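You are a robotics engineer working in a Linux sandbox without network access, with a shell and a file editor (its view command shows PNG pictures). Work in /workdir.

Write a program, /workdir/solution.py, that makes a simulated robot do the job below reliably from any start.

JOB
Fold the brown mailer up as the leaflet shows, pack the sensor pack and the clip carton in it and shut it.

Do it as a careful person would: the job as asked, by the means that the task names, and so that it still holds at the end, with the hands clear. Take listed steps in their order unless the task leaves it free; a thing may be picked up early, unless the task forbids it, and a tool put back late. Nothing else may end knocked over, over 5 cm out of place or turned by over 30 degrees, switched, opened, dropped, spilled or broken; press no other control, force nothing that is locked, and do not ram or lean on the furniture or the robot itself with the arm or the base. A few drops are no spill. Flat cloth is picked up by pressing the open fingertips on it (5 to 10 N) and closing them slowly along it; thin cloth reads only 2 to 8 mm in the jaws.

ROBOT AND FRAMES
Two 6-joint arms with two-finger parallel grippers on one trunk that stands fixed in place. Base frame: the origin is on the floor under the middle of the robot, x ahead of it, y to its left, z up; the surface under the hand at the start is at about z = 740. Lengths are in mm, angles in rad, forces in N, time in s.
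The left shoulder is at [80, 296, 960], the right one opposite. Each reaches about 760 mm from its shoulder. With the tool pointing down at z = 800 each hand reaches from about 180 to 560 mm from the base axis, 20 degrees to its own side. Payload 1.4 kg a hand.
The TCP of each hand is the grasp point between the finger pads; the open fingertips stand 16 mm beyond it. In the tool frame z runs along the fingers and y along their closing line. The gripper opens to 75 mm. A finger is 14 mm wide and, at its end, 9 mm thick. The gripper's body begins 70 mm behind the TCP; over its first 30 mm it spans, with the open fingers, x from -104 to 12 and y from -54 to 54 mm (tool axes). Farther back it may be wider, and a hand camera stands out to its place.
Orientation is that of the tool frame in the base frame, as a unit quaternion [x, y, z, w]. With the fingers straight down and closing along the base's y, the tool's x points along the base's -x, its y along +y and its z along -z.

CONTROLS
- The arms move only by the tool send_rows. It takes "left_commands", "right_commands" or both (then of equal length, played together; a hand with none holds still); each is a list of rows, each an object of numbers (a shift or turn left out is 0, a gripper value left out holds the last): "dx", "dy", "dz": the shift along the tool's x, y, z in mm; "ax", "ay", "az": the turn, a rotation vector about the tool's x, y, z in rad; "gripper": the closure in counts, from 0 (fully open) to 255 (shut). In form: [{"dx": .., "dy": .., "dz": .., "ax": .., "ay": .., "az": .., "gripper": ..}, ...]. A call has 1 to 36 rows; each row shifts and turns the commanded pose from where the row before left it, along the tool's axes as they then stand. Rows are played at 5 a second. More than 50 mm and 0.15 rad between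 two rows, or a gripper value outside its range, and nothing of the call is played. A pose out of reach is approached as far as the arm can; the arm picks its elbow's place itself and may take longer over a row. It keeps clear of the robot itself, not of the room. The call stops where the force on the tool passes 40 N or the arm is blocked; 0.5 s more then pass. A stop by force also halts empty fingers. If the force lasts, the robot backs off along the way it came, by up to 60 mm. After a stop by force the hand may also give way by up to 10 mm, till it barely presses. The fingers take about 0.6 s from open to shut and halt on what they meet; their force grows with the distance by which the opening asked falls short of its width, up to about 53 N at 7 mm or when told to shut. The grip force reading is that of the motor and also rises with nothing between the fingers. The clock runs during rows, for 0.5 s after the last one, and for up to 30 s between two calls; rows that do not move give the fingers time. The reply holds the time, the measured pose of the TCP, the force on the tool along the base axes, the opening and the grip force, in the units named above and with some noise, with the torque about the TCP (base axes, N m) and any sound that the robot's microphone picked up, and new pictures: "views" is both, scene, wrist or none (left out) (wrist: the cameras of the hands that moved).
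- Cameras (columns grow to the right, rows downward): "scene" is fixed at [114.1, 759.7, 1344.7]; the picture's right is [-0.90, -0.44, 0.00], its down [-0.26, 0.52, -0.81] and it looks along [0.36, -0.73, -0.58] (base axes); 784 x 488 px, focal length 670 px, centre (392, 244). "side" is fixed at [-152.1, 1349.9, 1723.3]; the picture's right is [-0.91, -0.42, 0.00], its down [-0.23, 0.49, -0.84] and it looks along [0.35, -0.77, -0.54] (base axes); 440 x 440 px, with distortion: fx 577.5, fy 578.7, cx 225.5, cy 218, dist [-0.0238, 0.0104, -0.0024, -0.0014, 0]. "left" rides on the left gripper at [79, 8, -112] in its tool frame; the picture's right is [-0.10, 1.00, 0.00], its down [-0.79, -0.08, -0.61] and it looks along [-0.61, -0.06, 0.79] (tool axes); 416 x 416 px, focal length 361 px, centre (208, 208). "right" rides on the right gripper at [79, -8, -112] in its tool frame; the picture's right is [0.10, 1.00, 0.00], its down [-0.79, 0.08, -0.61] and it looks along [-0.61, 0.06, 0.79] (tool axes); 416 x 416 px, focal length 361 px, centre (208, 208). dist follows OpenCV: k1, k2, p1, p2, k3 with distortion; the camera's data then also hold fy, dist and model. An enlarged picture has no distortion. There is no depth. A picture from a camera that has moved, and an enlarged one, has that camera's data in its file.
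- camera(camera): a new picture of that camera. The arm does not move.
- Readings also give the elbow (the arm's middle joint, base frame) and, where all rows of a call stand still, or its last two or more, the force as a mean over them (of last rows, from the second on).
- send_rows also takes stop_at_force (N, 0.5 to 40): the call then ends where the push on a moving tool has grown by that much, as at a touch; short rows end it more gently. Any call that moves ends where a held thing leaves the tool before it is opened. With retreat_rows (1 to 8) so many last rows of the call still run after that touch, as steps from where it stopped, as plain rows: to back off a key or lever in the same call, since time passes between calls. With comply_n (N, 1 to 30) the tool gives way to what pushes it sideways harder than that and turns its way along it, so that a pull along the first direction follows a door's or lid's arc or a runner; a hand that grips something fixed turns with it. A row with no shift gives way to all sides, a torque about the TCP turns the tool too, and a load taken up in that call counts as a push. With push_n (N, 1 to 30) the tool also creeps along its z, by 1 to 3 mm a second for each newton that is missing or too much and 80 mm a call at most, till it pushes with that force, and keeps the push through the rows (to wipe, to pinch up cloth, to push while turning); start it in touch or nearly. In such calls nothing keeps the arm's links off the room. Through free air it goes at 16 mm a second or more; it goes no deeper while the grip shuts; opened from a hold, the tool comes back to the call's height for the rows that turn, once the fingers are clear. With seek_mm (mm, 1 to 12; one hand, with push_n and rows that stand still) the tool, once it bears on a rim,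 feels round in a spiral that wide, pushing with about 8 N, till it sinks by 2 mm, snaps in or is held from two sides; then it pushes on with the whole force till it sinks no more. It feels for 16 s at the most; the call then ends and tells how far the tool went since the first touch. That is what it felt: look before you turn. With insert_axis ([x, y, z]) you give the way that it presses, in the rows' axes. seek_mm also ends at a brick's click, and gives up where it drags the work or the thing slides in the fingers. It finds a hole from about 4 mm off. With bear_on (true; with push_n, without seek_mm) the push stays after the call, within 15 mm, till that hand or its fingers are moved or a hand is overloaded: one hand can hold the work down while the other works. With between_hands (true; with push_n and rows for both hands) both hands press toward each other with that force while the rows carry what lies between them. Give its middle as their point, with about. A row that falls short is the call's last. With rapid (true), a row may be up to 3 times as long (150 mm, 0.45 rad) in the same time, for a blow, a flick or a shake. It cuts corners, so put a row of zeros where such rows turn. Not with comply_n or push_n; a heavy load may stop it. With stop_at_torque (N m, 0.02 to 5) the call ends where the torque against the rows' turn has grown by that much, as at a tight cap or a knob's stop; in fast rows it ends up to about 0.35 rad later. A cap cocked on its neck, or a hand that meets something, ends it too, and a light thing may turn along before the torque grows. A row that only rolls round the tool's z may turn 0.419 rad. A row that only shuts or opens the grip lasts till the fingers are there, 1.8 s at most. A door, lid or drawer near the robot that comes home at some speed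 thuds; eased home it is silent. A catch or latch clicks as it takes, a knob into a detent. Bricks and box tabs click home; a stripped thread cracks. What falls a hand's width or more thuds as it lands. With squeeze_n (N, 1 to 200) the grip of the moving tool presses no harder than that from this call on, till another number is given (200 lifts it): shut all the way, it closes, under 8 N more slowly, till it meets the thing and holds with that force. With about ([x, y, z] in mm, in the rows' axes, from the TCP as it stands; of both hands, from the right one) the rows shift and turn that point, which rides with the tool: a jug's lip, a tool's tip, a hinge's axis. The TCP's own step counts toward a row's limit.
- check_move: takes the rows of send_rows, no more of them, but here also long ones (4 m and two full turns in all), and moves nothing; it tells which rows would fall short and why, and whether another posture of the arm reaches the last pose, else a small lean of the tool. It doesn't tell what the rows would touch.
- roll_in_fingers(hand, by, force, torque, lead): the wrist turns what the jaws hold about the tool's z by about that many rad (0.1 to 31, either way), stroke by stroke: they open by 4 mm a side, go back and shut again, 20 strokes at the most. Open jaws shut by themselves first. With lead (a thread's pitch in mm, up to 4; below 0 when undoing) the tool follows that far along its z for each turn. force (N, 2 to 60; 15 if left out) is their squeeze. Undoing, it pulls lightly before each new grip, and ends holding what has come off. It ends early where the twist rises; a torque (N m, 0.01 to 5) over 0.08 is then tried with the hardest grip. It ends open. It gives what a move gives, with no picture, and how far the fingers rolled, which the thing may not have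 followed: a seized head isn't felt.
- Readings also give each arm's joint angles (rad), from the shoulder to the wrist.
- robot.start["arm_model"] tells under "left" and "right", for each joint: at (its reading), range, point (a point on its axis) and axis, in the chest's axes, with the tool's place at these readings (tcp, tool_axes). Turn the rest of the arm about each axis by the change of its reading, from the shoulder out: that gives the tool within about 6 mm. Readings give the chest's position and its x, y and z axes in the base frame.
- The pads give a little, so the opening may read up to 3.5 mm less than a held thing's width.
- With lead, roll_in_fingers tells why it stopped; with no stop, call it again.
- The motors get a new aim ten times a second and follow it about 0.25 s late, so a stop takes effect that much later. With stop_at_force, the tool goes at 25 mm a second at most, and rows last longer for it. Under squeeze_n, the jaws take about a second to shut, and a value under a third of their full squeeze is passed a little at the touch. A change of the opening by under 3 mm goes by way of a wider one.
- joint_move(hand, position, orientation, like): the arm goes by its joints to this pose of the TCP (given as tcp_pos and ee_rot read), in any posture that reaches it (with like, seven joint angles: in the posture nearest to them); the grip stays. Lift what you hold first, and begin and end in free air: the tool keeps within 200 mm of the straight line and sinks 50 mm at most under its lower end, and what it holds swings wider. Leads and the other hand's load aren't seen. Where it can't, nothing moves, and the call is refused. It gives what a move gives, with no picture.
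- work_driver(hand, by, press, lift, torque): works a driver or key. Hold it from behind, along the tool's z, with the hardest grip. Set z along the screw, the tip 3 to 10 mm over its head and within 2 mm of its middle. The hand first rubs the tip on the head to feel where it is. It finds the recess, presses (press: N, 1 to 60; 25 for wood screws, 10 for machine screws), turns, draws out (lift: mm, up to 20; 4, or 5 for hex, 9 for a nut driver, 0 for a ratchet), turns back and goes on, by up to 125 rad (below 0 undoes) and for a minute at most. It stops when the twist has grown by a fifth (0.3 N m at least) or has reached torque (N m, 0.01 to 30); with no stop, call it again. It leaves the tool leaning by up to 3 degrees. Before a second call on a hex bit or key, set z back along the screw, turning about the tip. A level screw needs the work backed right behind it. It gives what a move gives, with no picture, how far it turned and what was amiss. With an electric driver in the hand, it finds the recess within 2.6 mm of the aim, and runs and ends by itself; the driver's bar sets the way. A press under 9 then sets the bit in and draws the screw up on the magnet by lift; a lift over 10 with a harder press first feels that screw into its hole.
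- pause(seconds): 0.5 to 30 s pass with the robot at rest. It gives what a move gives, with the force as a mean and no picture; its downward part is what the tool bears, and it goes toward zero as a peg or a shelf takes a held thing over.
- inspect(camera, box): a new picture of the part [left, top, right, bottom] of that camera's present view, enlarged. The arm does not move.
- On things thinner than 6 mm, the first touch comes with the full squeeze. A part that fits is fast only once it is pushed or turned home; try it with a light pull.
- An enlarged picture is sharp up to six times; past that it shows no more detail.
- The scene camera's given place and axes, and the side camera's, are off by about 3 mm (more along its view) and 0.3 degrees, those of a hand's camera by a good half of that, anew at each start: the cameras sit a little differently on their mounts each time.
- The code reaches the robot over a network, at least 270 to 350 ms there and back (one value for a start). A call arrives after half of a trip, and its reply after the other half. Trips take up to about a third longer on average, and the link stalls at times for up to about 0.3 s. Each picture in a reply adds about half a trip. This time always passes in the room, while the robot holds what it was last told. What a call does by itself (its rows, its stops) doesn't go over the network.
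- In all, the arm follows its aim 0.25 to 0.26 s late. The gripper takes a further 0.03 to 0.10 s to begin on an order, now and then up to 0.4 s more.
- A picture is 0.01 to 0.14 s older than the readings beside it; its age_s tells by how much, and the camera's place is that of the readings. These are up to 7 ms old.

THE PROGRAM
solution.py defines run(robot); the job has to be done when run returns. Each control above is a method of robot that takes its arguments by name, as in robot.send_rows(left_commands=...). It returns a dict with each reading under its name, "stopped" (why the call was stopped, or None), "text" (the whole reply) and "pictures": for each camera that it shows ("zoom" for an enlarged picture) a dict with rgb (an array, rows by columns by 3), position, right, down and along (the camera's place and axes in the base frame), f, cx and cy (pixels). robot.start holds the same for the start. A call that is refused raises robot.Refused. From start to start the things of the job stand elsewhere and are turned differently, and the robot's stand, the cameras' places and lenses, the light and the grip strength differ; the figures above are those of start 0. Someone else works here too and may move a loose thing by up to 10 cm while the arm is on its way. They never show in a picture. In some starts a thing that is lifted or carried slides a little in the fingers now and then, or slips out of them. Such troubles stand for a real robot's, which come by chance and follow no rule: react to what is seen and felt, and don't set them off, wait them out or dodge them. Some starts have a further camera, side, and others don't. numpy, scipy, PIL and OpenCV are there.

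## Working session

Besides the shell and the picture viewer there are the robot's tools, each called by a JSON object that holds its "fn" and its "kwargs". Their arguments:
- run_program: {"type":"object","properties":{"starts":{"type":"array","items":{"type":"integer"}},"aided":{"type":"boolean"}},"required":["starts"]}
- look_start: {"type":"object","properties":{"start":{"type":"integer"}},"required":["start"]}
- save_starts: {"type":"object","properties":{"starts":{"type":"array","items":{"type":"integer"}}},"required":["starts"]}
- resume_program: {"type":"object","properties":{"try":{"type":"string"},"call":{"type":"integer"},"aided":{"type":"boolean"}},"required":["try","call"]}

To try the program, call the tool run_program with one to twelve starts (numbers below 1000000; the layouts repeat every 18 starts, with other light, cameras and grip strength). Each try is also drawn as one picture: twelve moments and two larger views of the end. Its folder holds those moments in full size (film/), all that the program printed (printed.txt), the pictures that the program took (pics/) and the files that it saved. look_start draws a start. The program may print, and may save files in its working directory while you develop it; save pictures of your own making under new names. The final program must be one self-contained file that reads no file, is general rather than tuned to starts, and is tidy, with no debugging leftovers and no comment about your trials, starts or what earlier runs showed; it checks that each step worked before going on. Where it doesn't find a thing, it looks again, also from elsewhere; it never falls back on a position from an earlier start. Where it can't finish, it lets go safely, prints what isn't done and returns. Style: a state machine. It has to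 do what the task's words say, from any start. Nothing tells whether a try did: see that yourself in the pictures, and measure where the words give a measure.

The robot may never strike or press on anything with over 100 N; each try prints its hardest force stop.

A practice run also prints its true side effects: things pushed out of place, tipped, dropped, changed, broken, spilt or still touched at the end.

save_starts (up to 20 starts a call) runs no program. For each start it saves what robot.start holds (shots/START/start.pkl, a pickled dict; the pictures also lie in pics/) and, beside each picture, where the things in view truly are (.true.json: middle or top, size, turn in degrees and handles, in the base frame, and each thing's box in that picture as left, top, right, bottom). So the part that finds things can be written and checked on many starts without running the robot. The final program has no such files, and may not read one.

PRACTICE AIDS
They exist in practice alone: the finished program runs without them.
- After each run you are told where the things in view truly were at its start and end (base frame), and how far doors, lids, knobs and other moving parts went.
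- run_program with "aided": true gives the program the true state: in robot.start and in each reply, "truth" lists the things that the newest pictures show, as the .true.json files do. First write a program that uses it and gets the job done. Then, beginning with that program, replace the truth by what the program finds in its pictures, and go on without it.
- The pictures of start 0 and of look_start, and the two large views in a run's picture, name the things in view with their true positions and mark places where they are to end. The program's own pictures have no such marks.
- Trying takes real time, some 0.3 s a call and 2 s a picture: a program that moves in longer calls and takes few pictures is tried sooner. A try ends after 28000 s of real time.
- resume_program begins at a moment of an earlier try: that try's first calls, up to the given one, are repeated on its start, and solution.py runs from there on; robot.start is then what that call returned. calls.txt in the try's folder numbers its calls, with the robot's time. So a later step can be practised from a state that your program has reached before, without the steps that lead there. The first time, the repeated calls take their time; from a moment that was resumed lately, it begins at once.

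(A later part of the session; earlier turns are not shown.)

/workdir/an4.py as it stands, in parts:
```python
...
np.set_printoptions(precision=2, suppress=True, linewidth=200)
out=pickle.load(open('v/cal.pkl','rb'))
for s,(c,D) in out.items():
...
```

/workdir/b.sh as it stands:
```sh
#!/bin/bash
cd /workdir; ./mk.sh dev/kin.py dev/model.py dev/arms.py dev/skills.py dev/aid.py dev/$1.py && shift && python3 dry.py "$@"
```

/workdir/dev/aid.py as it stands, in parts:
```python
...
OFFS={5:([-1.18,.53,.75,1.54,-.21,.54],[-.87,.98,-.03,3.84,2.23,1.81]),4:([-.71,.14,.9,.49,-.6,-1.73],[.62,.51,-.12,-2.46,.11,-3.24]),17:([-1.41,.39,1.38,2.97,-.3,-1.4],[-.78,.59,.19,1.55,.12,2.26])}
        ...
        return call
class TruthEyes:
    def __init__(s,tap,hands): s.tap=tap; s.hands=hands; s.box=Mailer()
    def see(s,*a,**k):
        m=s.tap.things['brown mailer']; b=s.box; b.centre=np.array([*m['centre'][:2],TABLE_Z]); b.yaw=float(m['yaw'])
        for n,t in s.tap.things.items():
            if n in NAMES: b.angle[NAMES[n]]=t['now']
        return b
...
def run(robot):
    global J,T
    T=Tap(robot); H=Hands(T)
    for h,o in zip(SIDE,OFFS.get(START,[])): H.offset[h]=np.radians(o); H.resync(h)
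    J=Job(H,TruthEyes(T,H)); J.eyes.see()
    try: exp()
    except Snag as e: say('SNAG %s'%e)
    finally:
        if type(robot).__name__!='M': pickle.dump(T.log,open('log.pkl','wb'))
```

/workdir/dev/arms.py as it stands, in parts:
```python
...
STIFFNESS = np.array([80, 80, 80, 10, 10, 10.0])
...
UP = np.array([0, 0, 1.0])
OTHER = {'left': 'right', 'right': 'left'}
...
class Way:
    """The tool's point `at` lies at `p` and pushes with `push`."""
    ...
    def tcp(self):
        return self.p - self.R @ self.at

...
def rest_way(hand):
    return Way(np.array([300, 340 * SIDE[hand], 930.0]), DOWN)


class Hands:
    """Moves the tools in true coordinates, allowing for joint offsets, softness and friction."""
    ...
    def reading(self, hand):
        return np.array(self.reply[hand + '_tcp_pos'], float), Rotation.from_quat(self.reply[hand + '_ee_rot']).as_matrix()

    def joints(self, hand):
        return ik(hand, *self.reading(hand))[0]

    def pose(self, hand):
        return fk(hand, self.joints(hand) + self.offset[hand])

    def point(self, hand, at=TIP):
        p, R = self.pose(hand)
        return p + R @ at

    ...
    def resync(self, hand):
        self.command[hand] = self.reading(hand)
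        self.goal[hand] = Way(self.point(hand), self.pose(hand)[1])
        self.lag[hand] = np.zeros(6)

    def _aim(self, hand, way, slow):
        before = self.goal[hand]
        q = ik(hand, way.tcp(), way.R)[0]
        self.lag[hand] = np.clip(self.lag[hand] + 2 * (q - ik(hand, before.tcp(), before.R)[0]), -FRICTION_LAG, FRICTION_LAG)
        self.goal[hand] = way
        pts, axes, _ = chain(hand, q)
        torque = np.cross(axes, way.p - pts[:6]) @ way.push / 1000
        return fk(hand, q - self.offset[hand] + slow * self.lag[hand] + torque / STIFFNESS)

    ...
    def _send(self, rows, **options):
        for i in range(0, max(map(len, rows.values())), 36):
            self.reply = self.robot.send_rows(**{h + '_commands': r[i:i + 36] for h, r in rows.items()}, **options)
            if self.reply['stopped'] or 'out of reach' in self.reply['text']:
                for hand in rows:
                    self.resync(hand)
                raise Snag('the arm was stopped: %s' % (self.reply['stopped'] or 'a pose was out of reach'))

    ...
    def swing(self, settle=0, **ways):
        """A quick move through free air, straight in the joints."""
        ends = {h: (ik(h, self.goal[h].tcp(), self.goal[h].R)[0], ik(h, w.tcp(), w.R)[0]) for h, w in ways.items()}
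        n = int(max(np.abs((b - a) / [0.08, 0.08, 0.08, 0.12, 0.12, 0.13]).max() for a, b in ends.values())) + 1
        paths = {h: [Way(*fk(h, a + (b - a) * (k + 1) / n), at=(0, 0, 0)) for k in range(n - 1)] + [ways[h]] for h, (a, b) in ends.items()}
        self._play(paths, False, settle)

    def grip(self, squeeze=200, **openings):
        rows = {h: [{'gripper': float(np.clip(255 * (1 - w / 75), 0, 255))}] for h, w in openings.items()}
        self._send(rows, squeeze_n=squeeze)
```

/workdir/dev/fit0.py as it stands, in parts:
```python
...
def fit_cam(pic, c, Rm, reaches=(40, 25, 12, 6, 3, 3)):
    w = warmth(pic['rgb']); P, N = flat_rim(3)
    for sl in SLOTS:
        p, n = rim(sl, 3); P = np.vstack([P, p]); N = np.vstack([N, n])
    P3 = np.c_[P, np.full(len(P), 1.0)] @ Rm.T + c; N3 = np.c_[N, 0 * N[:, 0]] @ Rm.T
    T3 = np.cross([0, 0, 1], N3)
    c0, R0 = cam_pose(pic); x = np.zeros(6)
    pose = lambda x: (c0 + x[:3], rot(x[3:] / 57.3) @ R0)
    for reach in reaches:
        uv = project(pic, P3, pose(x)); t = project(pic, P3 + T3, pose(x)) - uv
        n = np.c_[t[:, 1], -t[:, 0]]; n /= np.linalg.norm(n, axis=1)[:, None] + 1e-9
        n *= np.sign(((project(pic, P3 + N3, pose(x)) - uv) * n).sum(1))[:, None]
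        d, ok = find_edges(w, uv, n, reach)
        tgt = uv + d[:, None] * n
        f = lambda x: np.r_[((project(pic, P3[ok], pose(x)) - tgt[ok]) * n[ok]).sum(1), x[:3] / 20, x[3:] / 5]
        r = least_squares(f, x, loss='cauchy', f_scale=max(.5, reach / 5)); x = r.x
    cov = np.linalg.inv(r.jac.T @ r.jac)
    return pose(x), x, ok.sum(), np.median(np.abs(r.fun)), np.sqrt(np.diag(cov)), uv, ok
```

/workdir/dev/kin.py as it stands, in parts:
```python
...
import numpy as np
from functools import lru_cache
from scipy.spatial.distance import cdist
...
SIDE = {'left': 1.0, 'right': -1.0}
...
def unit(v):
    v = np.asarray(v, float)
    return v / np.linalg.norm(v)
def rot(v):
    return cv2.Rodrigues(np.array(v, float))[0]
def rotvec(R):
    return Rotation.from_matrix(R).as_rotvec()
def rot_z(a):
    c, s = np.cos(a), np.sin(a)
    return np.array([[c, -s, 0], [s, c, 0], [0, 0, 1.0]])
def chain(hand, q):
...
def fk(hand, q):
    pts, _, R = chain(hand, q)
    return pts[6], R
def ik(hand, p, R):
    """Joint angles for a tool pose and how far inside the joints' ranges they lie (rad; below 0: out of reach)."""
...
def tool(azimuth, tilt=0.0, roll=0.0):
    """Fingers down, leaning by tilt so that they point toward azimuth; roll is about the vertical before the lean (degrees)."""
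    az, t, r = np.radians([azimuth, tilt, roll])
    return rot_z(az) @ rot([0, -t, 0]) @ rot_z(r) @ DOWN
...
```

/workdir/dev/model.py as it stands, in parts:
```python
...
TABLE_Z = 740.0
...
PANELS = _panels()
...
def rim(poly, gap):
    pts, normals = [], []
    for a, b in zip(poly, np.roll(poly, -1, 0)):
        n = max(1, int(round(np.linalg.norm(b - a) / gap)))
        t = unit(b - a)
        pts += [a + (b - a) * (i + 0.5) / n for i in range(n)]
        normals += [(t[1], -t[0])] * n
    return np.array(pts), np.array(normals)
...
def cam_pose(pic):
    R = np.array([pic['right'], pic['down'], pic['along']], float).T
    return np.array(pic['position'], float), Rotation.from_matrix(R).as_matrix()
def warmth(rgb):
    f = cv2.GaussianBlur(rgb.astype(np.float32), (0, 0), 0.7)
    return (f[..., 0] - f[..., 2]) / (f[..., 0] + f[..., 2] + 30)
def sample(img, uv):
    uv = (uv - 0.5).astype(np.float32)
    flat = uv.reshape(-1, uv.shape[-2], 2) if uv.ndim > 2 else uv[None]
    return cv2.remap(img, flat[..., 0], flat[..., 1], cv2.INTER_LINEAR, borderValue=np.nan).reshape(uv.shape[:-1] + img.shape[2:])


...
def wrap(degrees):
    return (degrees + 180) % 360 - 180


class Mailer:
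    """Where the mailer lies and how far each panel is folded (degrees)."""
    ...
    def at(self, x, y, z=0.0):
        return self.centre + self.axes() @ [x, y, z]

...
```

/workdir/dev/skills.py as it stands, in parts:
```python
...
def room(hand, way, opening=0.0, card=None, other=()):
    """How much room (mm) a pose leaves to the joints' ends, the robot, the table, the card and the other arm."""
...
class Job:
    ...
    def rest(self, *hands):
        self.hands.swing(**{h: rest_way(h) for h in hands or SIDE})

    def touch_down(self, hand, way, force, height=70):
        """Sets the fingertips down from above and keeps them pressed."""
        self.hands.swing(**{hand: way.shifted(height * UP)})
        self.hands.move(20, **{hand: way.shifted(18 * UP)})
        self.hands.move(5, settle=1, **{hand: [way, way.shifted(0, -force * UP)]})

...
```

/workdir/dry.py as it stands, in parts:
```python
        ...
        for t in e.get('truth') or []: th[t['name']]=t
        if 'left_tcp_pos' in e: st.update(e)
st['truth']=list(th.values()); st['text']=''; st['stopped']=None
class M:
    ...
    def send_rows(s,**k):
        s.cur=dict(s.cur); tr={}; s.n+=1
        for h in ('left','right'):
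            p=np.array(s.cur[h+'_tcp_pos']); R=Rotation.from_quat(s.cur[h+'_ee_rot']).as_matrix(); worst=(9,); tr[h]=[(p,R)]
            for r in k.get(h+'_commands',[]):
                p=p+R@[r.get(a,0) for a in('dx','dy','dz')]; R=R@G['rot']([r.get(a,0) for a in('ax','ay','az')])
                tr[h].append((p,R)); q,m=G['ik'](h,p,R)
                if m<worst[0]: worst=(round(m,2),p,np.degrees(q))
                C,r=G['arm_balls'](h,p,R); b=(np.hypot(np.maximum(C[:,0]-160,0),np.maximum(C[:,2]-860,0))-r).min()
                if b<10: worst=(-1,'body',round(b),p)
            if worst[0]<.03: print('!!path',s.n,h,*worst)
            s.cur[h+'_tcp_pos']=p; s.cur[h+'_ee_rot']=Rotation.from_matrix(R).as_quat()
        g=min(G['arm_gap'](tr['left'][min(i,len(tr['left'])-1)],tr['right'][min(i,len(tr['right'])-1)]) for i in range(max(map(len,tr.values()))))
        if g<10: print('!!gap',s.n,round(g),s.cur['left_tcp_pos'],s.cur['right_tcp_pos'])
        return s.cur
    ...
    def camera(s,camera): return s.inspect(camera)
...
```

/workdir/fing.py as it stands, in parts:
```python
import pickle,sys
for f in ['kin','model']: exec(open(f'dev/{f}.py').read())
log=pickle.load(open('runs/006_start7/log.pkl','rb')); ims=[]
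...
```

```bash
cd /workdir && cat > an2.py <<'E'
import pickle,sys
for f in ['kin','model','fit0']: exec(open(f'dev/{f}.py').read())
exec(open('dev/fit0.py').read().replace('np.sqrt(np.diag(cov))','r.jac.T@r.jac'))
out={}
for s in [4,17]:
    c,yaw,D=pickle.load(open(f'runs/022_start{s}/cal.pkl','rb')); Rm=rot_z(np.radians(yaw))
    for d in D:
        pic=dict(d.pop('pic')); cp,cR=cam_pose(pic); p,R=fk(d['h'],d['q']); p1,R1=fk(d['h'],d['q']+d['off'])
        d['mount']=(R.T@(cp-p),R.T@cR); cp=p1+R1@d['mount'][0]; cR=R1@d['mount'][1]
        pic.update(position=cp,right=cR[:,0],down=cR[:,1],along=cR[:,2])
        try: d['pose'],x,d['n'],d['res'],d['H'],uv,ok=fit_cam(pic,c,Rm,(25,12,6,3,3))
        except Exception as e: d['n']=0; d['res']=9
    out[s]=(c,D); print(s,[(int(d['n']),round(float(d['res']),2)) for d in D[:20]], np.std([d['mount'][0] for d in D if d['h']=='left'],0))
pickle.dump(out,open('v/cal.pkl','wb'))
E
python3 an2.py
cat > an3.py <<'E'
import pickle,sys
for f in ['kin','model','fit0']: exec(open(f'dev/{f}.py').read())
np.set_printoptions(precision=2, suppress=True, linewidth=200)
out=pickle.load(open('v/cal.pkl','rb')); KP=np.array([80,80,80,10,10,10.])
MASS=np.array([0,1.47,.98,.47,.4,.7])
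def gravity(h,q):
    pts,ax,R=chain(h,q); com=np.array([pts[0],(pts[1]+pts[2])/2,(pts[2]+pts[3])/2,(pts[3]+pts[4])/2,pts[5],pts[6]+R@[-40,0,-90]])
    return np.array([ax[j]@np.cross((com[j:]-pts[j])/1000,np.outer(MASS[j:],[0,0,-9.81])).sum(0) for j in range(6)])
for s,(c,D) in out.items():
  for h in SIDE:
    A_=[d for d in D if d['h']==h]
    for i,d in enumerate(A_):
        q=d['q']+d['off']; pts,ax,R=chain(h,q); cp=pts[6]+R@d['mount'][0]; cR=R@d['mount'][1]
        d['good']=d['n']>80 and d['res']<.3
        d['J']=np.vstack([np.cross(ax,cp-pts[:6]).T/57.3,ax.T]); d['g']=gravity(h,q); d['l']=-(d['qc']-d['q'])*KP
        d['M']=np.block([[R,0*R],[0*R,R]]); d['B']=np.array([[1,0,0,0,0,0],[0,1,0,0,0,0],[*np.cross([0,0,1],cp-c)/57.3,0,0,1]]).T; d['u']=i/len(A_)-.5
        d['so']=pts[6]+R@[-7*np.sign(R[2,0]),-9*np.sign(R[2,1]),16]; d['Jz']=np.cross(ax,d['so']-pts[:6])[:,2]/57.3; d['R']=R
        if d['good']:
            d['x']=np.r_[d['pose'][0]-cp,np.degrees(rotvec(d['pose'][1]@cR.T))]; d['W']=np.linalg.cholesky(d['H']).T
            d['T']=np.hstack([np.eye(3),np.cross(np.eye(3),pts[6]-cp).T/57.3])
    E=[d for d in A_ if d['good']]; print(s,h,len(E))
    for name,feat in [('off',lambda d:[]),('g,l',lambda d:[d['g'],d['l']]),('g+l,sg',lambda d:[d['g']+d['l'],np.tanh((d['g']+d['l'])*8)]),('..gain',lambda d:[d['g']+d['l'],np.tanh((d['g']+d['l'])*8),d['q']-np.mean([e['q'] for e in E],0)])]:
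        A=[np.hstack([d['J'],d['M'],d['B'],d['B']*d['u']]+[d['J']*f for f in feat(d)]) for d in E]
        n=A[0].shape[1]; pri=np.r_[[1/3]*6,[1/2]*3,[1/.2]*3,1,1,2,1,1,3,[1]*(n-18)]*.5
        w=np.ones(len(E))
        for it in range(4):
            x=np.linalg.lstsq(np.vstack([k*d['W']@a for a,d,k in zip(A,E,w)]+[np.diag(pri)]),np.concatenate([k*d['W']@d['x'] for d,k in zip(E,w)]+[np.zeros(n)]),rcond=None)[0]
            ch=np.array([np.sum((d['W']@(a@x-d['x']))**2) for a,d in zip(A,E)]); w=1/np.sqrt(1+ch/np.median(ch)/2)
        r=np.array([d['T']@(a@x-d['x']) for a,d in zip(A,E)])
        z=np.array([d['so'][2]+d['Jz']@(x[:6]+sum(f*x[18+6*k:24+6*k] for k,f in enumerate(feat(d))))-742 for d in A_ if d['kind']=='touch'])
        print('  ',name,'chi %.0f'%np.median(ch),'tcp',np.median(np.abs(r),0)[:3]*1.48,'z5 %.1f %.1f z14 %.1f %.1f'%(z[::2].mean(),z[::2].std(),z[1::2].mean(),z[1::2].std()),x[6:9],'|',x[18:])
E
python3 an3.py
```

```text
4 [(187, 0.2), (50, 0.2), (49, 0.19), (147, 0.21), (157, 0.14), (154, 0.14), (134, 0.18), (50, 0.25), (50, 0.23), (136, 0.18), (80, 0.08), (80, 0.08), (154, 0.24), (80, 0.06), (80, 0.06), (205, 0.2), (98, 0.23), (98, 0.23), (273, 0.15), (96, 0.2)] [0.53975352 0.84678761 0.30354805]
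17 [(265, 0.14), (156, 0.24), (156, 0.25), (209, 0.15), (70, 0.14), (92, 0.08), (144, 0.16), (65, 0.06), (65, 0.07), (194, 0.17), (130, 0.18), (131, 0.2), (179, 0.15), (37, 0.02), (5, 0.11), (200, 0.17), (77, 0.08), (74, 0.1), (201, 0.13), (100, 0.11)] [0.57284081 0.757898   0.23944854]
4 left 38
   off chi 299 tcp [1.2  1.86 1.59] z5 -1.1 1.2 z14 -3.8 1.9 [0.21 0.13 3.01] | []
   g,l chi 177 tcp [1.06 1.24 1.17] z5 -1.3 1.1 z14 -1.9 1.3 [0.46 0.3  3.14] | [ 0.    0.11 -0.03  0.54  0.43  7.8   0.12  0.05  0.    0.59  0.55  0.11]
   g+l,sg chi 115 tcp [0.7  1.18 1.3 ] z5 -1.1 1.1 z14 -1.1 1.4 [0.6  0.57 3.31] | [-0.58  0.08 -0.02  0.7   0.06  1.88  0.29 -0.14 -0.04 -0.04  0.09 -0.6 ]
   ..gain chi 106 tcp [0.66 1.1  1.01] z5 -1.5 1.1 z14 -2.2 1.3 [0.29 0.26 2.59] | [-0.68  0.05  0.02  0.66 -0.01  1.65  0.16 -0.07 -0.04 -0.03  0.28 -0.58 -1.2  -0.13 -0.2  -0.08  0.14 -0.04]
4 right 55
   off chi 179 tcp [1.84 1.33 1.27] z5 33.0 22.4 z14 3.8 7.5 [-0.19  0.57 -0.62] | []
   g,l chi 98 tcp [1.35 1.   1.22] z5 33.2 22.0 z14 4.1 7.2 [-0.48  1.16 -0.63] | [-0.    0.01  0.12  0.02  0.17  3.88 -0.04 -0.01 -0.01 -0.11  0.26 -0.04]
   g+l,sg chi 93 tcp [1.63 1.18 0.98] z5 32.2 22.1 z14 3.1 7.2 [-0.54  1.07 -1.97] | [-0.08 -0.01  0.01  0.02  0.48  0.11  0.07  0.01 -0.06 -0.07 -0.09 -0.06]
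   ..gain chi 99 tcp [1.36 1.08 1.16] z5 31.4 22.1 z14 2.2 7.1 [-0.41  0.98 -2.65] | [-0.08 -0.01  0.01 -0.09  0.02 -0.29  0.04  0.03 -0.04  0.01 -0.06  0.09 -0.64 -0.17 -0.26 -0.07  0.11 -0.02]
17 left 45
   off chi 625 tcp [1.95 1.82 2.57] z5 -2.8 0.8 z14 -5.6 1.6 [ 1.06  3.87 -1.72] | []
   g,l chi 263 tcp [1.4 1.9 1.4] z5 -1.5 1.1 z14 -2.5 1.2 [1.02 1.96 0.56] | [ 0.    0.07  0.16  0.39  0.59 -3.66  0.41  0.05  0.02  0.45  0.79  0.12]
   g+l,sg chi 271 tcp [1.35 1.22 1.45] z5 -0.8 1.0 z14 -1.6 1.3 [1.2  1.54 1.66] | [-0.58  0.08  0.02  0.35 -0.49 -6.15  0.29 -0.09 -0.05  0.06  0.37  1.06]
   ..gain chi 139 tcp [0.91 1.27 0.98] z5 -2.0 0.9 z14 -3.4 0.9 [0.84 1.08 0.15] | [-0.74  0.04  0.03  0.27 -0.69 -1.95  0.25 -0.06  0.07  0.03  0.52  0.46 -0.48 -0.73 -0.79 -0.45  0.35 -0.08]
17 right 46
   off chi 189 tcp [1.35 1.3  1.6 ] z5 -1.3 0.7 z14 -4.1 1.5 [-0.85 -0.21 -0.46] | []
   g,l chi 97 tcp [1.22 1.17 0.9 ] z5 -0.6 0.7 z14 -1.3 1.0 [-0.49 -0.36  1.53] | [-0.    0.07 -0.02  0.43  1.14 -1.06  0.26  0.04  0.04  0.4   0.67  0.23]
   g+l,sg chi 95 tcp [1.08 1.11 1.02] z5 -1.2 0.7 z14 -1.9 1.0 [-0.42 -0.58  1.07] | [ 0.29  0.04  0.03  0.15  0.39  0.43  0.   -0.09  0.13  0.12  0.16 -0.01]
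   ..gain chi 85 tcp [1.   0.93 0.73] z5 -1.5 0.7 z14 -2.2 1.1 [-0.44 -0.21  0.5 ] | [ 0.17  0.04  0.03  0.19  0.42 -0.32  0.   -0.04  0.17  0.1   0.14  0.28 -0.79 -0.08  0.1   0.03 -0.29  0.04]
```

```bash
cd /workdir && python3 - <<'E'
import pickle,collections,re,numpy as np
np.set_printoptions(precision=2,suppress=True,linewidth=200)
exec(open('dev/kin.py').read())
L=pickle.load(open('runs/022_start4/log.pkl','rb'))
print(L[5]['text']); print({k:v for k,v in L[5].items() if k not in('text','truth')})
c=collections.Counter(re.sub(r'[-\d.]+','#',l)[:200] for e in L for l in e.get('text','').split('\n') if not re.match(r'(left|right)_|time_s|chest',l))
for k,v in c.most_common(12): print(v,k)
c,yaw,D=pickle.load(open('runs/022_start4/cal.pkl','rb'))
print({k:v for k,v in D[0]['pic'].items() if k!='rgb'})
for i,d in enumerate(D):
    if d['kind']=='free' and (i%9==0 or 57<=i<=66): print(i,d['h'],np.degrees(d['qc']-d['q']))
E
```

```text
time_s: 10.8
left_tcp_pos: [367.1, -30.3, 898.6]
left_ee_rot: [0.688, 0.681, 0.177, 0.179]
left_ft_force: [-0.6, 1.8, -0.5]
left_mean force: [-0.44, 1.01, 0.1]
left_moment: [-0.03, 0.0, -0.03]
left_finger_gap: 0.0
left_grip_force: 43.5
left_joint angles: [1.028, 0.609, 0.0, 1.449, 0.799, 1.997, -0.616]
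left_elbow: [148.0, 154.4, 1175.6]
right_tcp_pos: [300.7, -340.2, 946.1]
right_ee_rot: [0.001, 1.0, -0.004, -0.003]
right_ft_force: [1.1, 0.5, -0.1]
right_mean force: [0.84, 0.12, 0.39]
right_moment: [-0.02, 0.01, -0.03]
right_finger_gap: 0.1
right_grip_force: 43.4
right_joint angles: [-0.136, 0.072, 0.0, 1.887, 1.189, 1.58, -0.134]
right_elbow: [98.4, -306.6, 1223.3]
left joints allow a turn about the tool's z of: [1.396, -2.793]
chest position: [0.0, -0.0, 959.9]
chest axes: [[1.0, 0.0, 0.0], [0.0, 1.0, 0.0], [0.0, 0.0, 1.0]]
{'stopped': None, 'time_s': 10.8, 'left_tcp_pos': [367.1, -30.3, 898.6], 'left_ee_rot': [0.688, 0.681, 0.177, 0.179], 'left_ft_force': [-0.6, 1.8, -0.5], 'left_mean force': [-0.44, 1.01, 0.1], 'left_moment': [-0.03, 0.0, -0.03], 'left_finger_gap': 0.0, 'left_grip_force': 43.5, 'left_joint angles': [1.028, 0.609, 0.0, 1.449, 0.799, 1.997, -0.616], 'left_elbow': [148.0, 154.4, 1175.6], 'right_tcp_pos': [300.7, -340.2, 946.1], 'right_ee_rot': [0.001, 1.0, -0.004, -0.003], 'right_ft_force': [1.1, 0.5, -0.1], 'right_mean force': [0.84, 0.12, 0.39], 'right_moment': [-0.02, 0.01, -0.03], 'right_finger_gap': 0.1, 'right_grip_force': 43.4, 'right_joint angles': [-0.136, 0.072, 0.0, 1.887, 1.189, 1.58, -0.134], 'right_elbow': [98.4, -306.6, 1223.3], "left joints allow a turn about the tool's z of": [1.396, -2.793], 'chest position': [0.0, -0.0, 959.9], 'chest axes': [[1.0, 0.0, 0.0], [0.0, 1.0, 0.0], [0.0, 0.0, 1.0]], 'call': 'send_rows'}
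246 left joints allow a turn about the tool's z of: [#, #]
244 right joints allow a turn about the tool's z of: [#, #]
196 stops so far: #
1 stopped in row # (right hand): the arm was blocked (hand on something outside); the commanded pose is now the measured one
{'position': array([ 320.7,   48.4, 1000.9]), 'right': array([ 0.87, -0.11,  0.48]), 'down': array([-0.37, -0.78,  0.5 ]), 'along': array([ 0.33, -0.61, -0.72]), 'f': 361.3, 'cx': 208.0, 'cy': 208.0, 'age_s': 0.049}
0 left [ 0.39  0.1   0.33 -0.19  0.37 -0.25]
9 left [-0.14 -0.03  0.57 -0.05  0.34 -0.54]
18 left [ 0.38 -0.36  0.31 -0.08  0.43 -0.15]
27 left [ 0.17 -0.18 -0.1   0.05  0.2  -0.29]
36 left [ 0.11 -0.62  0.25  0.2   0.06 -0.58]
45 left [-0.06 -0.26 -0.59  0.65  0.26 -0.24]
54 left [ 0.32 -0.51  0.26 -0.2  -0.21  0.  ]
57 left [-0.2   0.53 -0.21 -0.22  0.46 -0.23]
60 right [-0.12  1.65 -2.18  1.45  0.34  0.33]
63 right [ 0.04  1.3  -0.95  0.68  0.32  0.27]
66 right [-0.26  0.74 -0.04  0.05  0.36  0.59]
72 right [  1.06  11.49 -10.44  16.78   2.78   3.14]
81 right [ 0.72 10.52 -6.42 13.58  3.74  3.46]
90 right [ 0.38  8.67 -6.7  18.07 -0.48  5.19]
99 right [  1.12  11.99 -12.48  19.     0.55   3.16]
108 right [ 1.73  7.39 -7.49 15.16  8.82  0.87]
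117 right [ 0.83  5.35 -3.81 15.35  7.61 -1.29]
```

```bash
cd /workdir
cat >> dev/kin.py <<'E'
def weight_torque(hand, q):
    pts, axes, R = chain(hand, q)
    centres = np.vstack([pts[0], (pts[1:4] + pts[2:5]) / 2, pts[5], pts[6] + R @ [-40, 0, -90]])
    arms = np.cumsum((LINK_MASS[:, None] * centres)[::-1], 0)[::-1] - np.cumsum(LINK_MASS[::-1])[::-1, None] * pts[:6]
    return (axes * np.cross(arms / 1000, [0, 0, -9.81])).sum(1)
E
sed -i 's/^DOWN = /LINK_MASS = np.array([0, 1.47, 0.98, 0.47, 0.4, 0.7])\nDOWN = /' dev/kin.py
python3 - <<'E'
s=open('/workdir/dev/arms.py').read()
s=s.replace("""        return ik(hand, *self.reading(hand))[0]
""","""        \"\"\"The joint angles with their flex under weight and load, but without their offsets.\"\"\"
        q = ik(hand, *self.reading(hand))[0]
        return q + FLEX * (weight_torque(hand, q) / STIFFNESS + q - ik(hand, *self.command[hand])[0])
""")
s=s.replace("""        return fk(hand, q - self.offset[hand] + slow * self.lag[hand] + torque / STIFFNESS)""",
"""        give = ((1 + FLEX) * torque - FLEX * weight_torque(hand, q)) / STIFFNESS
        return fk(hand, q - self.offset[hand] + slow * self.lag[hand] + give)""")
s=s.replace("TIP = (","FLEX = 0.1\nTIP = (")
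s=s.replace("""    def grip(self""","""    def recalibrate(self, hand, offset):
        self.offset[hand] = offset
        self.goal[hand] = Way(self.point(hand), self.pose(hand)[1])

    def picture(self, *hands):
        self._send({h: [{'dx': 0.0}] * 2 for h in hands}, views='wrist')
        return self.reply['pictures']

    def grip(self""")
open('/workdir/dev/arms.py','w').write(s)
E
cat > dev/eyes.py <<'E'


LENS = np.array([79.0, 0.0, -112.0])
GAZE = unit([-0.5, 0.0, 0.86])
NUDGE_SIGMA = np.r_[[1.0] * 3, [np.radians(0.2)] * 3]
ARM_SIGMA = np.radians([1.2, 1.2, 1.2, 3, 3, 3])
MOUNT_SIGMA = np.r_[[2.0] * 3, [np.radians(0.2)] * 3]
STAND_SIGMA = np.r_[[4.0] * 3, [np.radians(0.35)] * 3]


def nudged(pose, by):
    c, R = pose
    return c + R @ by[:3], R @ rot(by[3:])


class View:
    """A picture, and where its camera stood."""

    def __init__(self, name, pic, hands):
        self.name, self.rgb = name, np.asarray(pic['rgb'])
        self.f, self.centre = np.array([pic['f'], pic.get('fy', pic['f'])]), np.array([pic['cx'], pic['cy']])
        if pic.get('dist') is not None:
            K = np.array([[self.f[0], 0, self.centre[0]], [0, self.f[1], self.centre[1]], [0, 0, 1]])
            self.rgb = cv2.undistort(self.rgb, K, np.array(pic['dist'], float))
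        self.warmth = warmth(self.rgb)
        self.given = self.pose = cam_pose(pic)
        self.nudge = np.zeros(6)
        if name in SIDE:
            p, R = hands.reading(name)
            self.q, self.given = hands.joints(name), (R.T @ (self.given[0] - p), R.T @ self.given[1])

    def place(self, offsets, mounts):
        c, R = nudged(self.given, mounts[self.name] + self.nudge)
        if self.name in SIDE:
            p, T = fk(self.name, self.q + offsets[self.name])
            c, R = p + T @ c, T @ R
        self.pose = c, R

    def project(self, P):
        d = (P - self.pose[0]) @ self.pose[1]
        return self.centre + self.f * d[..., :2] / np.maximum(d[..., 2:], 1.0)

    def slope(self, P, n):
        """How far the picture of P moves along n, for each mm that P moves."""
        d = (P - self.pose[0]) @ self.pose[1]
        g = n * self.f / d[:, 2:]
        return np.c_[g, -(g * d[:, :2]).sum(1) / d[:, 2]] @ self.pose[1].T


def find_edges(warm, uv, normal, reach):
    """Along each normal, the nearest step from card to something cooler: its distance, and whether there is one."""
    t = np.arange(-reach - 3, reach + 3.01, 0.5)
    profile = sample(warm, uv[:, None] + t[None, :, None] * normal[:, None])
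    t, step = t[6:-6], profile[:, 4:-8] - profile[:, 8:-4]
    step = np.where((profile[:, :-12] > 0.12) & (profile[:, 12:] < -0.02) & np.isfinite(step), step, 0) * (1 - 0.3 * (t / reach) ** 2)
    peak = step.max(1, keepdims=True)
    weight = np.where(np.abs(t - t[step.argmax(1), None]) <= 1.5, np.maximum(step - peak / 2, 0), 0)
    return (weight * t).sum(1) / (weight.sum(1) + 1e-9), peak[:, 0] > 0.08


def screws(P, g, points, axes):
    return np.einsum('nk,njk->nj', g, np.cross(axes, P[:, None] - points))


class Eyes:
    def __init__(self, robot, hands):
        self.robot, self.hands = robot, hands
        self.mounts = {name: np.zeros(6) for name in ('left', 'right', 'scene', 'side')}
        self.fixed = [name for name in ('scene', 'side') if name in robot.start['pictures']]
        self.box = Mailer()

    def fixed_views(self):
        return [self.placed(name, self.robot.camera(camera=name)['pictures'][name]) for name in self.fixed]

    def hand_views(self, *hands):
        pictures = self.hands.picture(*hands)
        return [self.placed(h, pictures[h]) for h in hands]

    def placed(self, name, pic):
        view = View(name, pic, self.hands)
        view.place(self.hands.offset, self.mounts)
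        return view

    def search_blank(self, views, cell=6.0):
        """The pose at which the flat blank's shape best fits the card seen on the table, and how well."""
        X, Y = np.meshgrid(np.arange(60, 800, cell), np.arange(-600, 600, cell), indexing='ij')
        warm = np.array([sample(v.warmth, v.project(np.stack([X, Y, 0 * X + TABLE_Z], -1))) for v in views])
        votes = (warm > 0.12).sum(0) - (warm < -0.04).sum(0)
        seen = np.clip(votes, -1, 1).astype(np.float32)
        found = []
        for yaw in range(0, 360, 4):
            shape = np.zeros((111, 111), np.uint8)
            for *_, outline in PANELS.values():
                cv2.fillPoly(shape, [np.round(outline @ rot_z(np.radians(yaw))[:2, :2].T / cell + 55).astype(np.int32)[:, ::-1].copy()], 1)
            kernel = 2.0 * shape - cv2.dilate(shape, np.ones((13, 13), np.uint8))
            score = cv2.filter2D(seen, -1, kernel.astype(np.float32), borderType=cv2.BORDER_CONSTANT) / np.abs(kernel).sum()
            i = np.unravel_index(score.argmax(), score.shape)
            found.append((score[i], X[i], Y[i], yaw))
        score, x, y, yaw = max(found)
        return Mailer((x, y), yaw), score

    def outline(self, view, box):
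        """Points of the card's outline in a view, and the outline's normals there."""
        frames, mask = box.frames(), np.zeros(view.warmth.shape, np.uint8)
        for name, (R, t) in frames.items():
            corners = view.project(t + np.c_[PANELS[name][3], np.ones(len(PANELS[name][3]))] @ R.T)
            cv2.fillPoly(mask, [np.round(16 * (corners - 0.5)).astype(np.int32)], 1, shift=4)
        P = np.vstack([t + RIMS[name][0] @ R.T for name, (R, t) in frames.items()])
        N = np.vstack([RIMS[name][1] @ R.T for name, (R, t) in frames.items()])
        T = np.vstack([np.cross(UP, RIMS[name][1]) @ R.T for name, (R, t) in frames.items()])
        uv = view.project(P)
        n = (view.project(P + T) - uv)[:, ::-1] * [1, -1]
        n *= np.sign(((view.project(P + N) - uv) * n).sum(1, keepdims=True)) / (np.linalg.norm(n, axis=1, keepdims=True) + 1e-9)
        mask = mask.astype(np.float32)
        free = (sample(mask, uv + 3 * n) == 0) & (sample(mask, uv + 7 * n) == 0) & ((P - view.pose[0]) @ view.pose[1][:, 2] > 40)
        return P[free], uv[free], n[free], RIM_PANEL[free]

    def align(self, views, box, reaches, calibrate=False):
        """Moves the mailer's model, and with `calibrate` the arms' offsets and the cameras, till its outline fits the views."""
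        offsets = dict(self.hands.offset)
        for reach in reaches:
            blocks = {'box': (np.zeros(3), np.array([100, 100, 1.0]))}
            blocks.update({i: (v.nudge, NUDGE_SIGMA * (1 if v.name in SIDE else 0.2)) for i, v in enumerate(views)})
            if calibrate:
                blocks.update({h + ' arm': (offsets[h], ARM_SIGMA) for h in SIDE})
                blocks.update({name: (m, MOUNT_SIGMA if name in SIDE else STAND_SIGMA) for name, m in self.mounts.items()})
            ends = np.cumsum([len(value) for value, _ in blocks.values()])
            span = {key: slice(end - len(blocks[key][0]), end) for key, end in zip(blocks, ends)}
            rows, misses, tried = [], [], 0
            for i, view in enumerate(views):
                P, uv, n, _ = self.outline(view, box)
                if not len(P):
                    continue
                miss, hit = find_edges(view.warmth, uv, n, reach)
                tried += len(P)
                P, g = P[hit], view.slope(P[hit], n[hit])
                A = np.zeros((len(P), ends[-1]))
                A[:, span['box']] = np.c_[g[:, :2], screws(P, g, box.centre[None], UP[None])]
                A[:, span[i]] = -np.c_[g @ view.pose[1], screws(P, g, view.pose[0][None], view.pose[1].T)]
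                if calibrate:
                    A[:, span[view.name]] = A[:, span[i]]
                    if view.name in SIDE:
                        pts, axes, _ = chain(view.name, view.q + offsets[view.name])
                        A[:, span[view.name + ' arm']] = -screws(P, g, pts[:6], axes)
                rows.append(A)
                misses.append(miss[hit])
            if sum(map(len, misses)) < 30:
                return 0.0
            A, miss = np.vstack(rows), np.concatenate(misses)
            value, sigma = (np.concatenate(part) for part in zip(*blocks.values()))
            x, scale = np.zeros(len(value)), max(0.6, reach / 6)
            for softness in (4, 2, 1, 1):
                w = 1 / (1 + ((A @ x - miss) / (scale * softness)) ** 2) / (1.5 * scale) ** 2
                x = np.linalg.solve((A.T * w) @ A + np.diag(sigma ** -2), (A.T * w) @ miss - value / sigma ** 2)
            box.centre = box.centre + np.r_[x[:2], 0]
            box.yaw = wrap(box.yaw + np.degrees(x[2]))
            if calibrate:
                offsets = {h: offsets[h] + x[span[h + ' arm']] for h in SIDE}
                self.mounts = {name: m + x[span[name]] for name, m in self.mounts.items()}
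            for i, view in enumerate(views):
                view.nudge = view.nudge + x[span[i]]
                view.place(offsets, self.mounts)
        if calibrate:
            for hand in SIDE:
                self.hands.recalibrate(hand, offsets[hand])
        return (np.abs(A @ x - miss) < 1).sum() / tried


def looking_at(target, R, distance):
    """The pose in which the hand's camera looks at `target` from this far."""
    return Way(target - distance * R @ GAZE, R, at=LENS)


def calibration_ways(hand, box, count=8):
    """Poses that show the blank to the hand's camera, as unlike each other as can be."""
    options = []
    for k, (azimuth, tilt, roll) in enumerate(product(range(-150, 151, 30), (5, 25, 45), range(-135, 181, 45))):
        R = tool(azimuth, tilt, roll)
        way = looking_at(box.at(0, 40), R, (250, 330)[k % 2])
        if (R @ GAZE)[2] < -0.55 and way.tcp()[2] > TABLE_Z + 85 and room(hand, way) > 35:
            options.append(way)
    q = np.array([ik(hand, w.tcp(), w.R)[0] for w in options])
    chosen = [int(np.linalg.norm(q - q.mean(0), axis=1).argmin())]
    while len(chosen) < min(count, len(options)):
        chosen.append(int(cdist(q, q[chosen]).min(1).argmax()))
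    return [options[i] for i in sorted(chosen, key=lambda i: q[i, 5])]
E
cat >> dev/model.py <<'E'
RIMS = {name: [np.c_[part, np.full(len(part), z)] for part, z in zip(rim(panel[3], 3.5), (1.0, 0.0))] for name, panel in PANELS.items()}
RIM_PANEL = np.concatenate([[name] * len(pts) for name, (pts, _) in RIMS.items()])
E
sed -i 's/^from functools import lru_cache/from functools import lru_cache\nfrom itertools import product/' dev/kin.py
python3 - <<'E'
s=open('/workdir/dev/aid.py').read()
s=s.replace("""class TruthEyes:
    def __init__(s,tap,hands): s.tap=tap; s.hands=hands; s.box=Mailer()
""","""class TruthEyes(Eyes):
    def __init__(s,tap,hands): super().__init__(tap,hands); s.tap=tap
""")
s=s.replace("""    for h,o in zip(SIDE,OFFS.get(START,[])): H.offset[h]=np.radians(o); H.resync(h)
    J=Job(H,TruthEyes(T,H)); J.eyes.see()""","""    if 'pictures' not in T.start or 'scene' not in T.start['pictures']: T.start['pictures']={'scene':None}
    J=Job(H,TruthEyes(T,H)); J.eyes.see()
    if START in CAL:
        for h in SIDE: H.offset[h]=np.array(CAL[START][0][h]); H.resync(h)
        J.eyes.mounts={k:np.array(v) for k,v in CAL[START][1].items()}""")
s=s.replace(s[s.index('OFFS='):s.index('NAMES=')],'')
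open('/workdir/dev/aid.py','w').write(s)
s=open('/workdir/dev/skills.py').read()
s=s.replace("""    def touch_down(""","""    def survey(self):
        \"\"\"Finds the flat blank, and with it the arms' offsets.\"\"\"
        hands, eyes = self.hands, self.eyes
        hands.grip(left=0, right=0)
        views = []
        for hand, s in SIDE.items():
            hands.swing(**{hand: looking_at(np.array([420, 50 + 30 * s, TABLE_Z]), tool(-45 * s, 0, 0), 400), OTHER[hand]: rest_way(OTHER[hand])})
            views += eyes.hand_views(hand)
        self.rest()
        views += eyes.fixed_views()
        box, score = eyes.search_blank(views)
        quality = eyes.align(views, box, (45, 35, 25, 16, 10, 6, 4), calibrate=True)
        print('first', box.centre, box.yaw, score, quality)
        for hand in SIDE:
            for way in calibration_ways(hand, box):
                hands.swing(settle=1, **{hand: way})
                views += eyes.hand_views(hand)
            self.rest(hand)
        quality = eyes.align(views, box, (16, 10, 6, 4, 3, 3), calibrate=True)
        print('then', box.centre, box.yaw, quality)
        eyes.box = box
        return views

    def touch_down(""")
open('/workdir/dev/skills.py','w').write(s)
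E
echo 'CAL={}' > dev/cal.py
cat > b.sh <<'E'
#!/bin/bash
cd /workdir; ./mk.sh dev/kin.py dev/model.py dev/arms.py dev/eyes.py dev/skills.py dev/cal.py dev/aid.py dev/$1.py && shift && { [ -z "$1" ] || python3 dry.py "$@"; }
E
cat > dev/x2.py <<'E'
START=-1
def exp():
    views=J.survey()
    cal=({h:J.hands.offset[h].round(5).tolist() for h in SIDE},{k:v.round(5).tolist() for k,v in J.eyes.mounts.items()})
    print(*[np.degrees(J.hands.offset[h]) for h in SIDE],'nudge',np.std([v.nudge for v in views],0)*[1,1,1,57,57,57])
    if type(T.r).__name__!='M': pickle.dump((cal,[vars(v) for v in views]),open('cal.pkl','wb'))
E
python3 - <<'E'
s=open('/workdir/dry.py').read()
s=s.replace("        s.cur=dict(s.cur); tr={}","        s.cur=dict(s.cur); s.cur['pictures']=st['pictures']; tr={}").replace("st.update(e)","st.update(e)")
open('/workdir/dry.py','w').write(s)
E
time ./b.sh x2 17
```

```text
dry ok
real	0m8.245s
user	0m9.185s
sys	0m0.430s
```

{"fn": "run_program", "kwargs": {"starts": [17,5], "aided": true}}

```text
start 17: the program ran to its end; ended at 122 s after 42 calls; force stops 0; side effects: none; picture: runs/023_start17/film.png
truly, at the start (base frame, mm): brown mailer middle [387.0, 68.0, 741.0], turned -149.0 degrees; sensor pack middle [382.0, 270.0, 748.0], turned -12.0 degrees; brown mailer inside top [389.0, 65.0, 742.0], turned -149.0 degrees; clip carton middle [284.0, -147.0, 748.0], turned -23.0 degrees; brown mailer front wall middle [344.0, 138.0, 741.0], turned to 0.0 degrees (shut 90.0, open 0.0); brown mailer right inner wall middle [236.0, -24.0, 741.0], turned to 0.0 degrees (shut 90.0, open 0.0); brown mailer right wall top middle [262.0, -8.0, 741.0], turned to 0.0 degrees (shut 90.0, open 0.0); brown mailer right front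 ear middle [254.0, 82.0, 741.0], turned to -0.0 degrees (shut 90.0, open 0.0); brown mailer right back ear middle [338.0, -56.0, 741.0], turned to 0.0 degrees (shut 90.0, open 0.0); brown mailer right outer wall middle [289.0, 8.0, 741.0], turned to -0.0 degrees (shut 90.0, open 0.0); brown mailer left front ear middle [436.0, 193.0, 741.0], turned to -0.0 degrees (shut 90.0, open 0.0); brown mailer right lid wing middle [389.0, -125.0, 741.0], turned to 0.0 degrees (shut 90.0, open 0.0); brown mailer back wall middle [430.0, -2.0, 741.0], turned to -0.0 degrees (shut 90.0, open 0.0); brown mailer left outer wall middle [485.0, 128.0, 741.0], turned to -0.0 degrees (shut 90.0, open 0.0); brown mailer lid middle [472.0, -72.0, 741.0], turned to -0.0 degrees (shut 90.0, open 0.0); brown mailer left wall top middle [512.0, 144.0, 741.0], turned to 0.0 degrees (shut 90.0, open 0.0)
truly, at the end (base frame, mm): brown mailer middle [387.0, 68.0, 741.0], turned -149.0 degrees; sensor pack middle [382.0, 270.0, 748.0], turned -12.0 degrees; brown mailer inside top [389.0, 65.0, 742.0], turned -149.0 degrees; clip carton middle [284.0, -147.0, 748.0], turned -23.0 degrees; brown mailer left front ear middle [436.0, 193.0, 741.0], turned to -0.0 degrees (shut 90.0, open 0.0); brown mailer front wall middle [344.0, 138.0, 741.0], turned to 0.0 degrees (shut 90.0, open 0.0); brown mailer right lid wing middle [389.0, -125.0, 741.0], turned to 0.0 degrees (shut 90.0, open 0.0); brown mailer right front ear middle [254.0, 82.0, 741.0], turned to -0.0 degrees (shut 90.0, open 0.0); brown mailer left outer wall middle [485.0, 128.0, 741.0], turned to -0.0 degrees (shut 90.0, open 0.0); brown mailer left wall top middle [512.0, 144.0, 741.0], turned to 0.0 degrees (shut 90.0, open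 0.0); brown mailer right back ear middle [338.0, -56.0, 741.0], turned to 0.0 degrees (shut 90.0, open 0.0); brown mailer left inner wall middle [538.0, 160.0, 741.0], turned to 0.0 degrees (shut 90.0, open 0.0); brown mailer tuck flap middle [513.0, -138.0, 741.0], turned to -0.0 degrees (shut 90.0, open 0.0); brown mailer lid middle [472.0, -72.0, 741.0], turned to -0.0 degrees (shut 90.0, open 0.0); brown mailer right inner wall middle [236.0, -24.0, 741.0], turned to 0.0 degrees (shut 90.0, open 0.0); brown mailer right outer wall middle [289.0, 8.0, 741.0], turned to -0.0 degrees (shut 90.0, open 0.0)
truly, parts that move: brown mailer front wall turns from 90 (shut) to 0 (open) degrees: 0 at the start, 0 to 0 on the way, 0 at the end; brown mailer right inner wall turns from 90 (shut) to 0 (open) degrees: 0 at the start, 0 to 0 on the way, 0 at the end; brown mailer right wall top turns from 90 (shut) to 0 (open) degrees: 0 at the start, 0 to 0 on the way, 0 at the end; brown mailer right front ear turns from 90 (shut) to 0 (open) degrees: -0 at the start, -0 to -0 on the way, -0 at the end; brown mailer right back ear turns from 90 (shut) to 0 (open) degrees: 0 at the start, 0 to 0 on the way, 0 at the end; brown mailer right outer wall turns from 90 (shut) to 0 (open) degrees: -0 at the start, -0 to -0 on the way, -0 at the end; brown mailer left front ear turns from 90 (shut) to 0 (open) degrees: -0 at the start, -0 to -0 on the way, -0 at the end; brown mailer right lid wing turns from 90 (shut) to 0 (open) degrees: 0 at the start, 0 to 0 on the way, 0 at the end
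first [382.1  68.1 740. ] -148.47301745634505 0.8548354935194417 0.7101811367895066
then [376.1  72.3 740. ] -147.87580827068373 0.7104233973813977
[-1.1 -0.4  0.4  3.1 -0.2 -1.3] [ 0.7 -0.7 -0.   1.3  0.4  2.5] nudge [0.5 0.9 0.9 0.1 0.1 0.2]

start 5: the program ran to its end; ended at 120 s after 42 calls; force stops 0; side effects: none; picture: runs/023_start5/film.png
truly, at the start (base frame, mm): brown mailer middle [372.0, -50.0, 741.0], turned -70.0 degrees; sensor pack middle [329.0, 347.0, 748.0], turned -22.0 degrees; brown mailer inside top [375.0, -49.0, 742.0], turned -70.0 degrees; clip carton middle [328.0, -361.0, 748.0], turned -117.0 degrees; brown mailer left inner wall middle [310.0, 116.0, 741.0], turned to 0.0 degrees (shut 90.0, open 0.0); brown mailer left wall top middle [321.0, 87.0, 741.0], turned to 0.0 degrees (shut 90.0, open 0.0); brown mailer right front ear middle [333.0, -178.0, 741.0], turned to -0.0 degrees (shut 90.0, open 0.0); brown mailer left outer wall middle [332.0, 58.0, 741.0], turned to -0.0 degrees (shut 90.0, open 0.0); brown mailer right outer wall middle [411.0, -158.0, 741.0], turned to -0.0 degrees (shut 90.0, open 0.0); brown mailer right wall top middle [422.0, -187.0, 741.0], turned to 0.0 degrees (shut 90.0, open 0.0); brown mailer right inner wall middle [433.0, -216.0, 741.0], turned to 0.0 degrees (shut 90.0, open 0.0); brown mailer left back ear middle [410.0, 78.0, 741.0], turned to 0.0 degrees (shut 90.0, open 0.0); brown mailer left front ear middle [259.0, 22.0, 741.0], turned to -0.0 degrees (shut 90.0, open 0.0); brown mailer front wall middle [294.0, -79.0, 741.0], turned to 0.0 degrees (shut 90.0, open 0.0); brown mailer right back ear middle [484.0, -122.0, 741.0], turned to 0.0 degrees (shut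 90.0, open 0.0); brown mailer left lid wing middle [492.0, 100.0, 741.0], turned to 0.0 degrees (shut 90.0, open 0.0)
truly, at the end (base frame, mm): brown mailer middle [372.0, -50.0, 741.0], turned -70.0 degrees; sensor pack middle [329.0, 347.0, 748.0], turned -22.0 degrees; brown mailer inside top [375.0, -49.0, 742.0], turned -70.0 degrees; clip carton middle [328.0, -361.0, 748.0], turned -117.0 degrees; brown mailer right front ear middle [333.0, -178.0, 741.0], turned to -0.0 degrees (shut 90.0, open 0.0); brown mailer right inner wall middle [433.0, -216.0, 741.0], turned to 0.0 degrees (shut 90.0, open 0.0); brown mailer right wall top middle [422.0, -187.0, 741.0], turned to 0.0 degrees (shut 90.0, open 0.0); brown mailer right outer wall middle [411.0, -158.0, 741.0], turned to -0.0 degrees (shut 90.0, open 0.0); brown mailer left inner wall middle [310.0, 116.0, 741.0], turned to 0.0 degrees (shut 90.0, open 0.0); brown mailer front wall middle [294.0, -79.0, 741.0], turned to 0.0 degrees (shut 90.0, open 0.0); brown mailer left wall top middle [321.0, 87.0, 741.0], turned to 0.0 degrees (shut 90.0, open 0.0); brown mailer right back ear middle [484.0, -122.0, 741.0], turned to 0.0 degrees (shut 90.0, open 0.0); brown mailer left back ear middle [410.0, 78.0, 741.0], turned to 0.0 degrees (shut 90.0, open 0.0); brown mailer left outer wall middle [332.0, 58.0, 741.0], turned to -0.0 degrees (shut 90.0, open 0.0); brown mailer left lid wing middle [492.0, 100.0, 741.0], turned to 0.0 degrees (shut 90.0, open 0.0); brown mailer left front ear middle [259.0, 22.0, 741.0], turned to -0.0 degrees (shut 90.0, open 0.0)
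truly, parts that move: brown mailer left inner wall turns from 90 (shut) to 0 (open) degrees: 0 at the start, 0 to 0 on the way, 0 at the end; brown mailer left wall top turns from 90 (shut) to 0 (open) degrees: 0 at the start, 0 to 0 on the way, 0 at the end; brown mailer right front ear turns from 90 (shut) to 0 (open) degrees: -0 at the start, -0 to -0 on the way, -0 at the end; brown mailer left outer wall turns from 90 (shut) to 0 (open) degrees: -0 at the start, -0 to -0 on the way, -0 at the end; brown mailer right outer wall turns from 90 (shut) to 0 (open) degrees: -0 at the start, -0 to -0 on the way, -0 at the end; brown mailer right wall top turns from 90 (shut) to 0 (open) degrees: 0 at the start, 0 to 0 on the way, 0 at the end; brown mailer right inner wall turns from 90 (shut) to 0 (open) degrees: 0 at the start, 0 to 0 on the way, 0 at the end; brown mailer left back ear turns from 90 (shut) to 0 (open) degrees: 0 at the start, 0 to 0 on the way, 0 at the end
first [365.7 -52.2 740. ] -69.68038017409953 0.8987619808306709 0.7550632911392405
then [359.6 -52.5 740. ] -70.08429695281134 0.7237713489020564
[ 0.2 -0.5  0.1  1.5 -0.1  0.8] [-0.1 -0.2 -0.8  3.8  2.2  0.7] nudge [0.8 0.9 0.7 0.1 0.1 0.2]
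```

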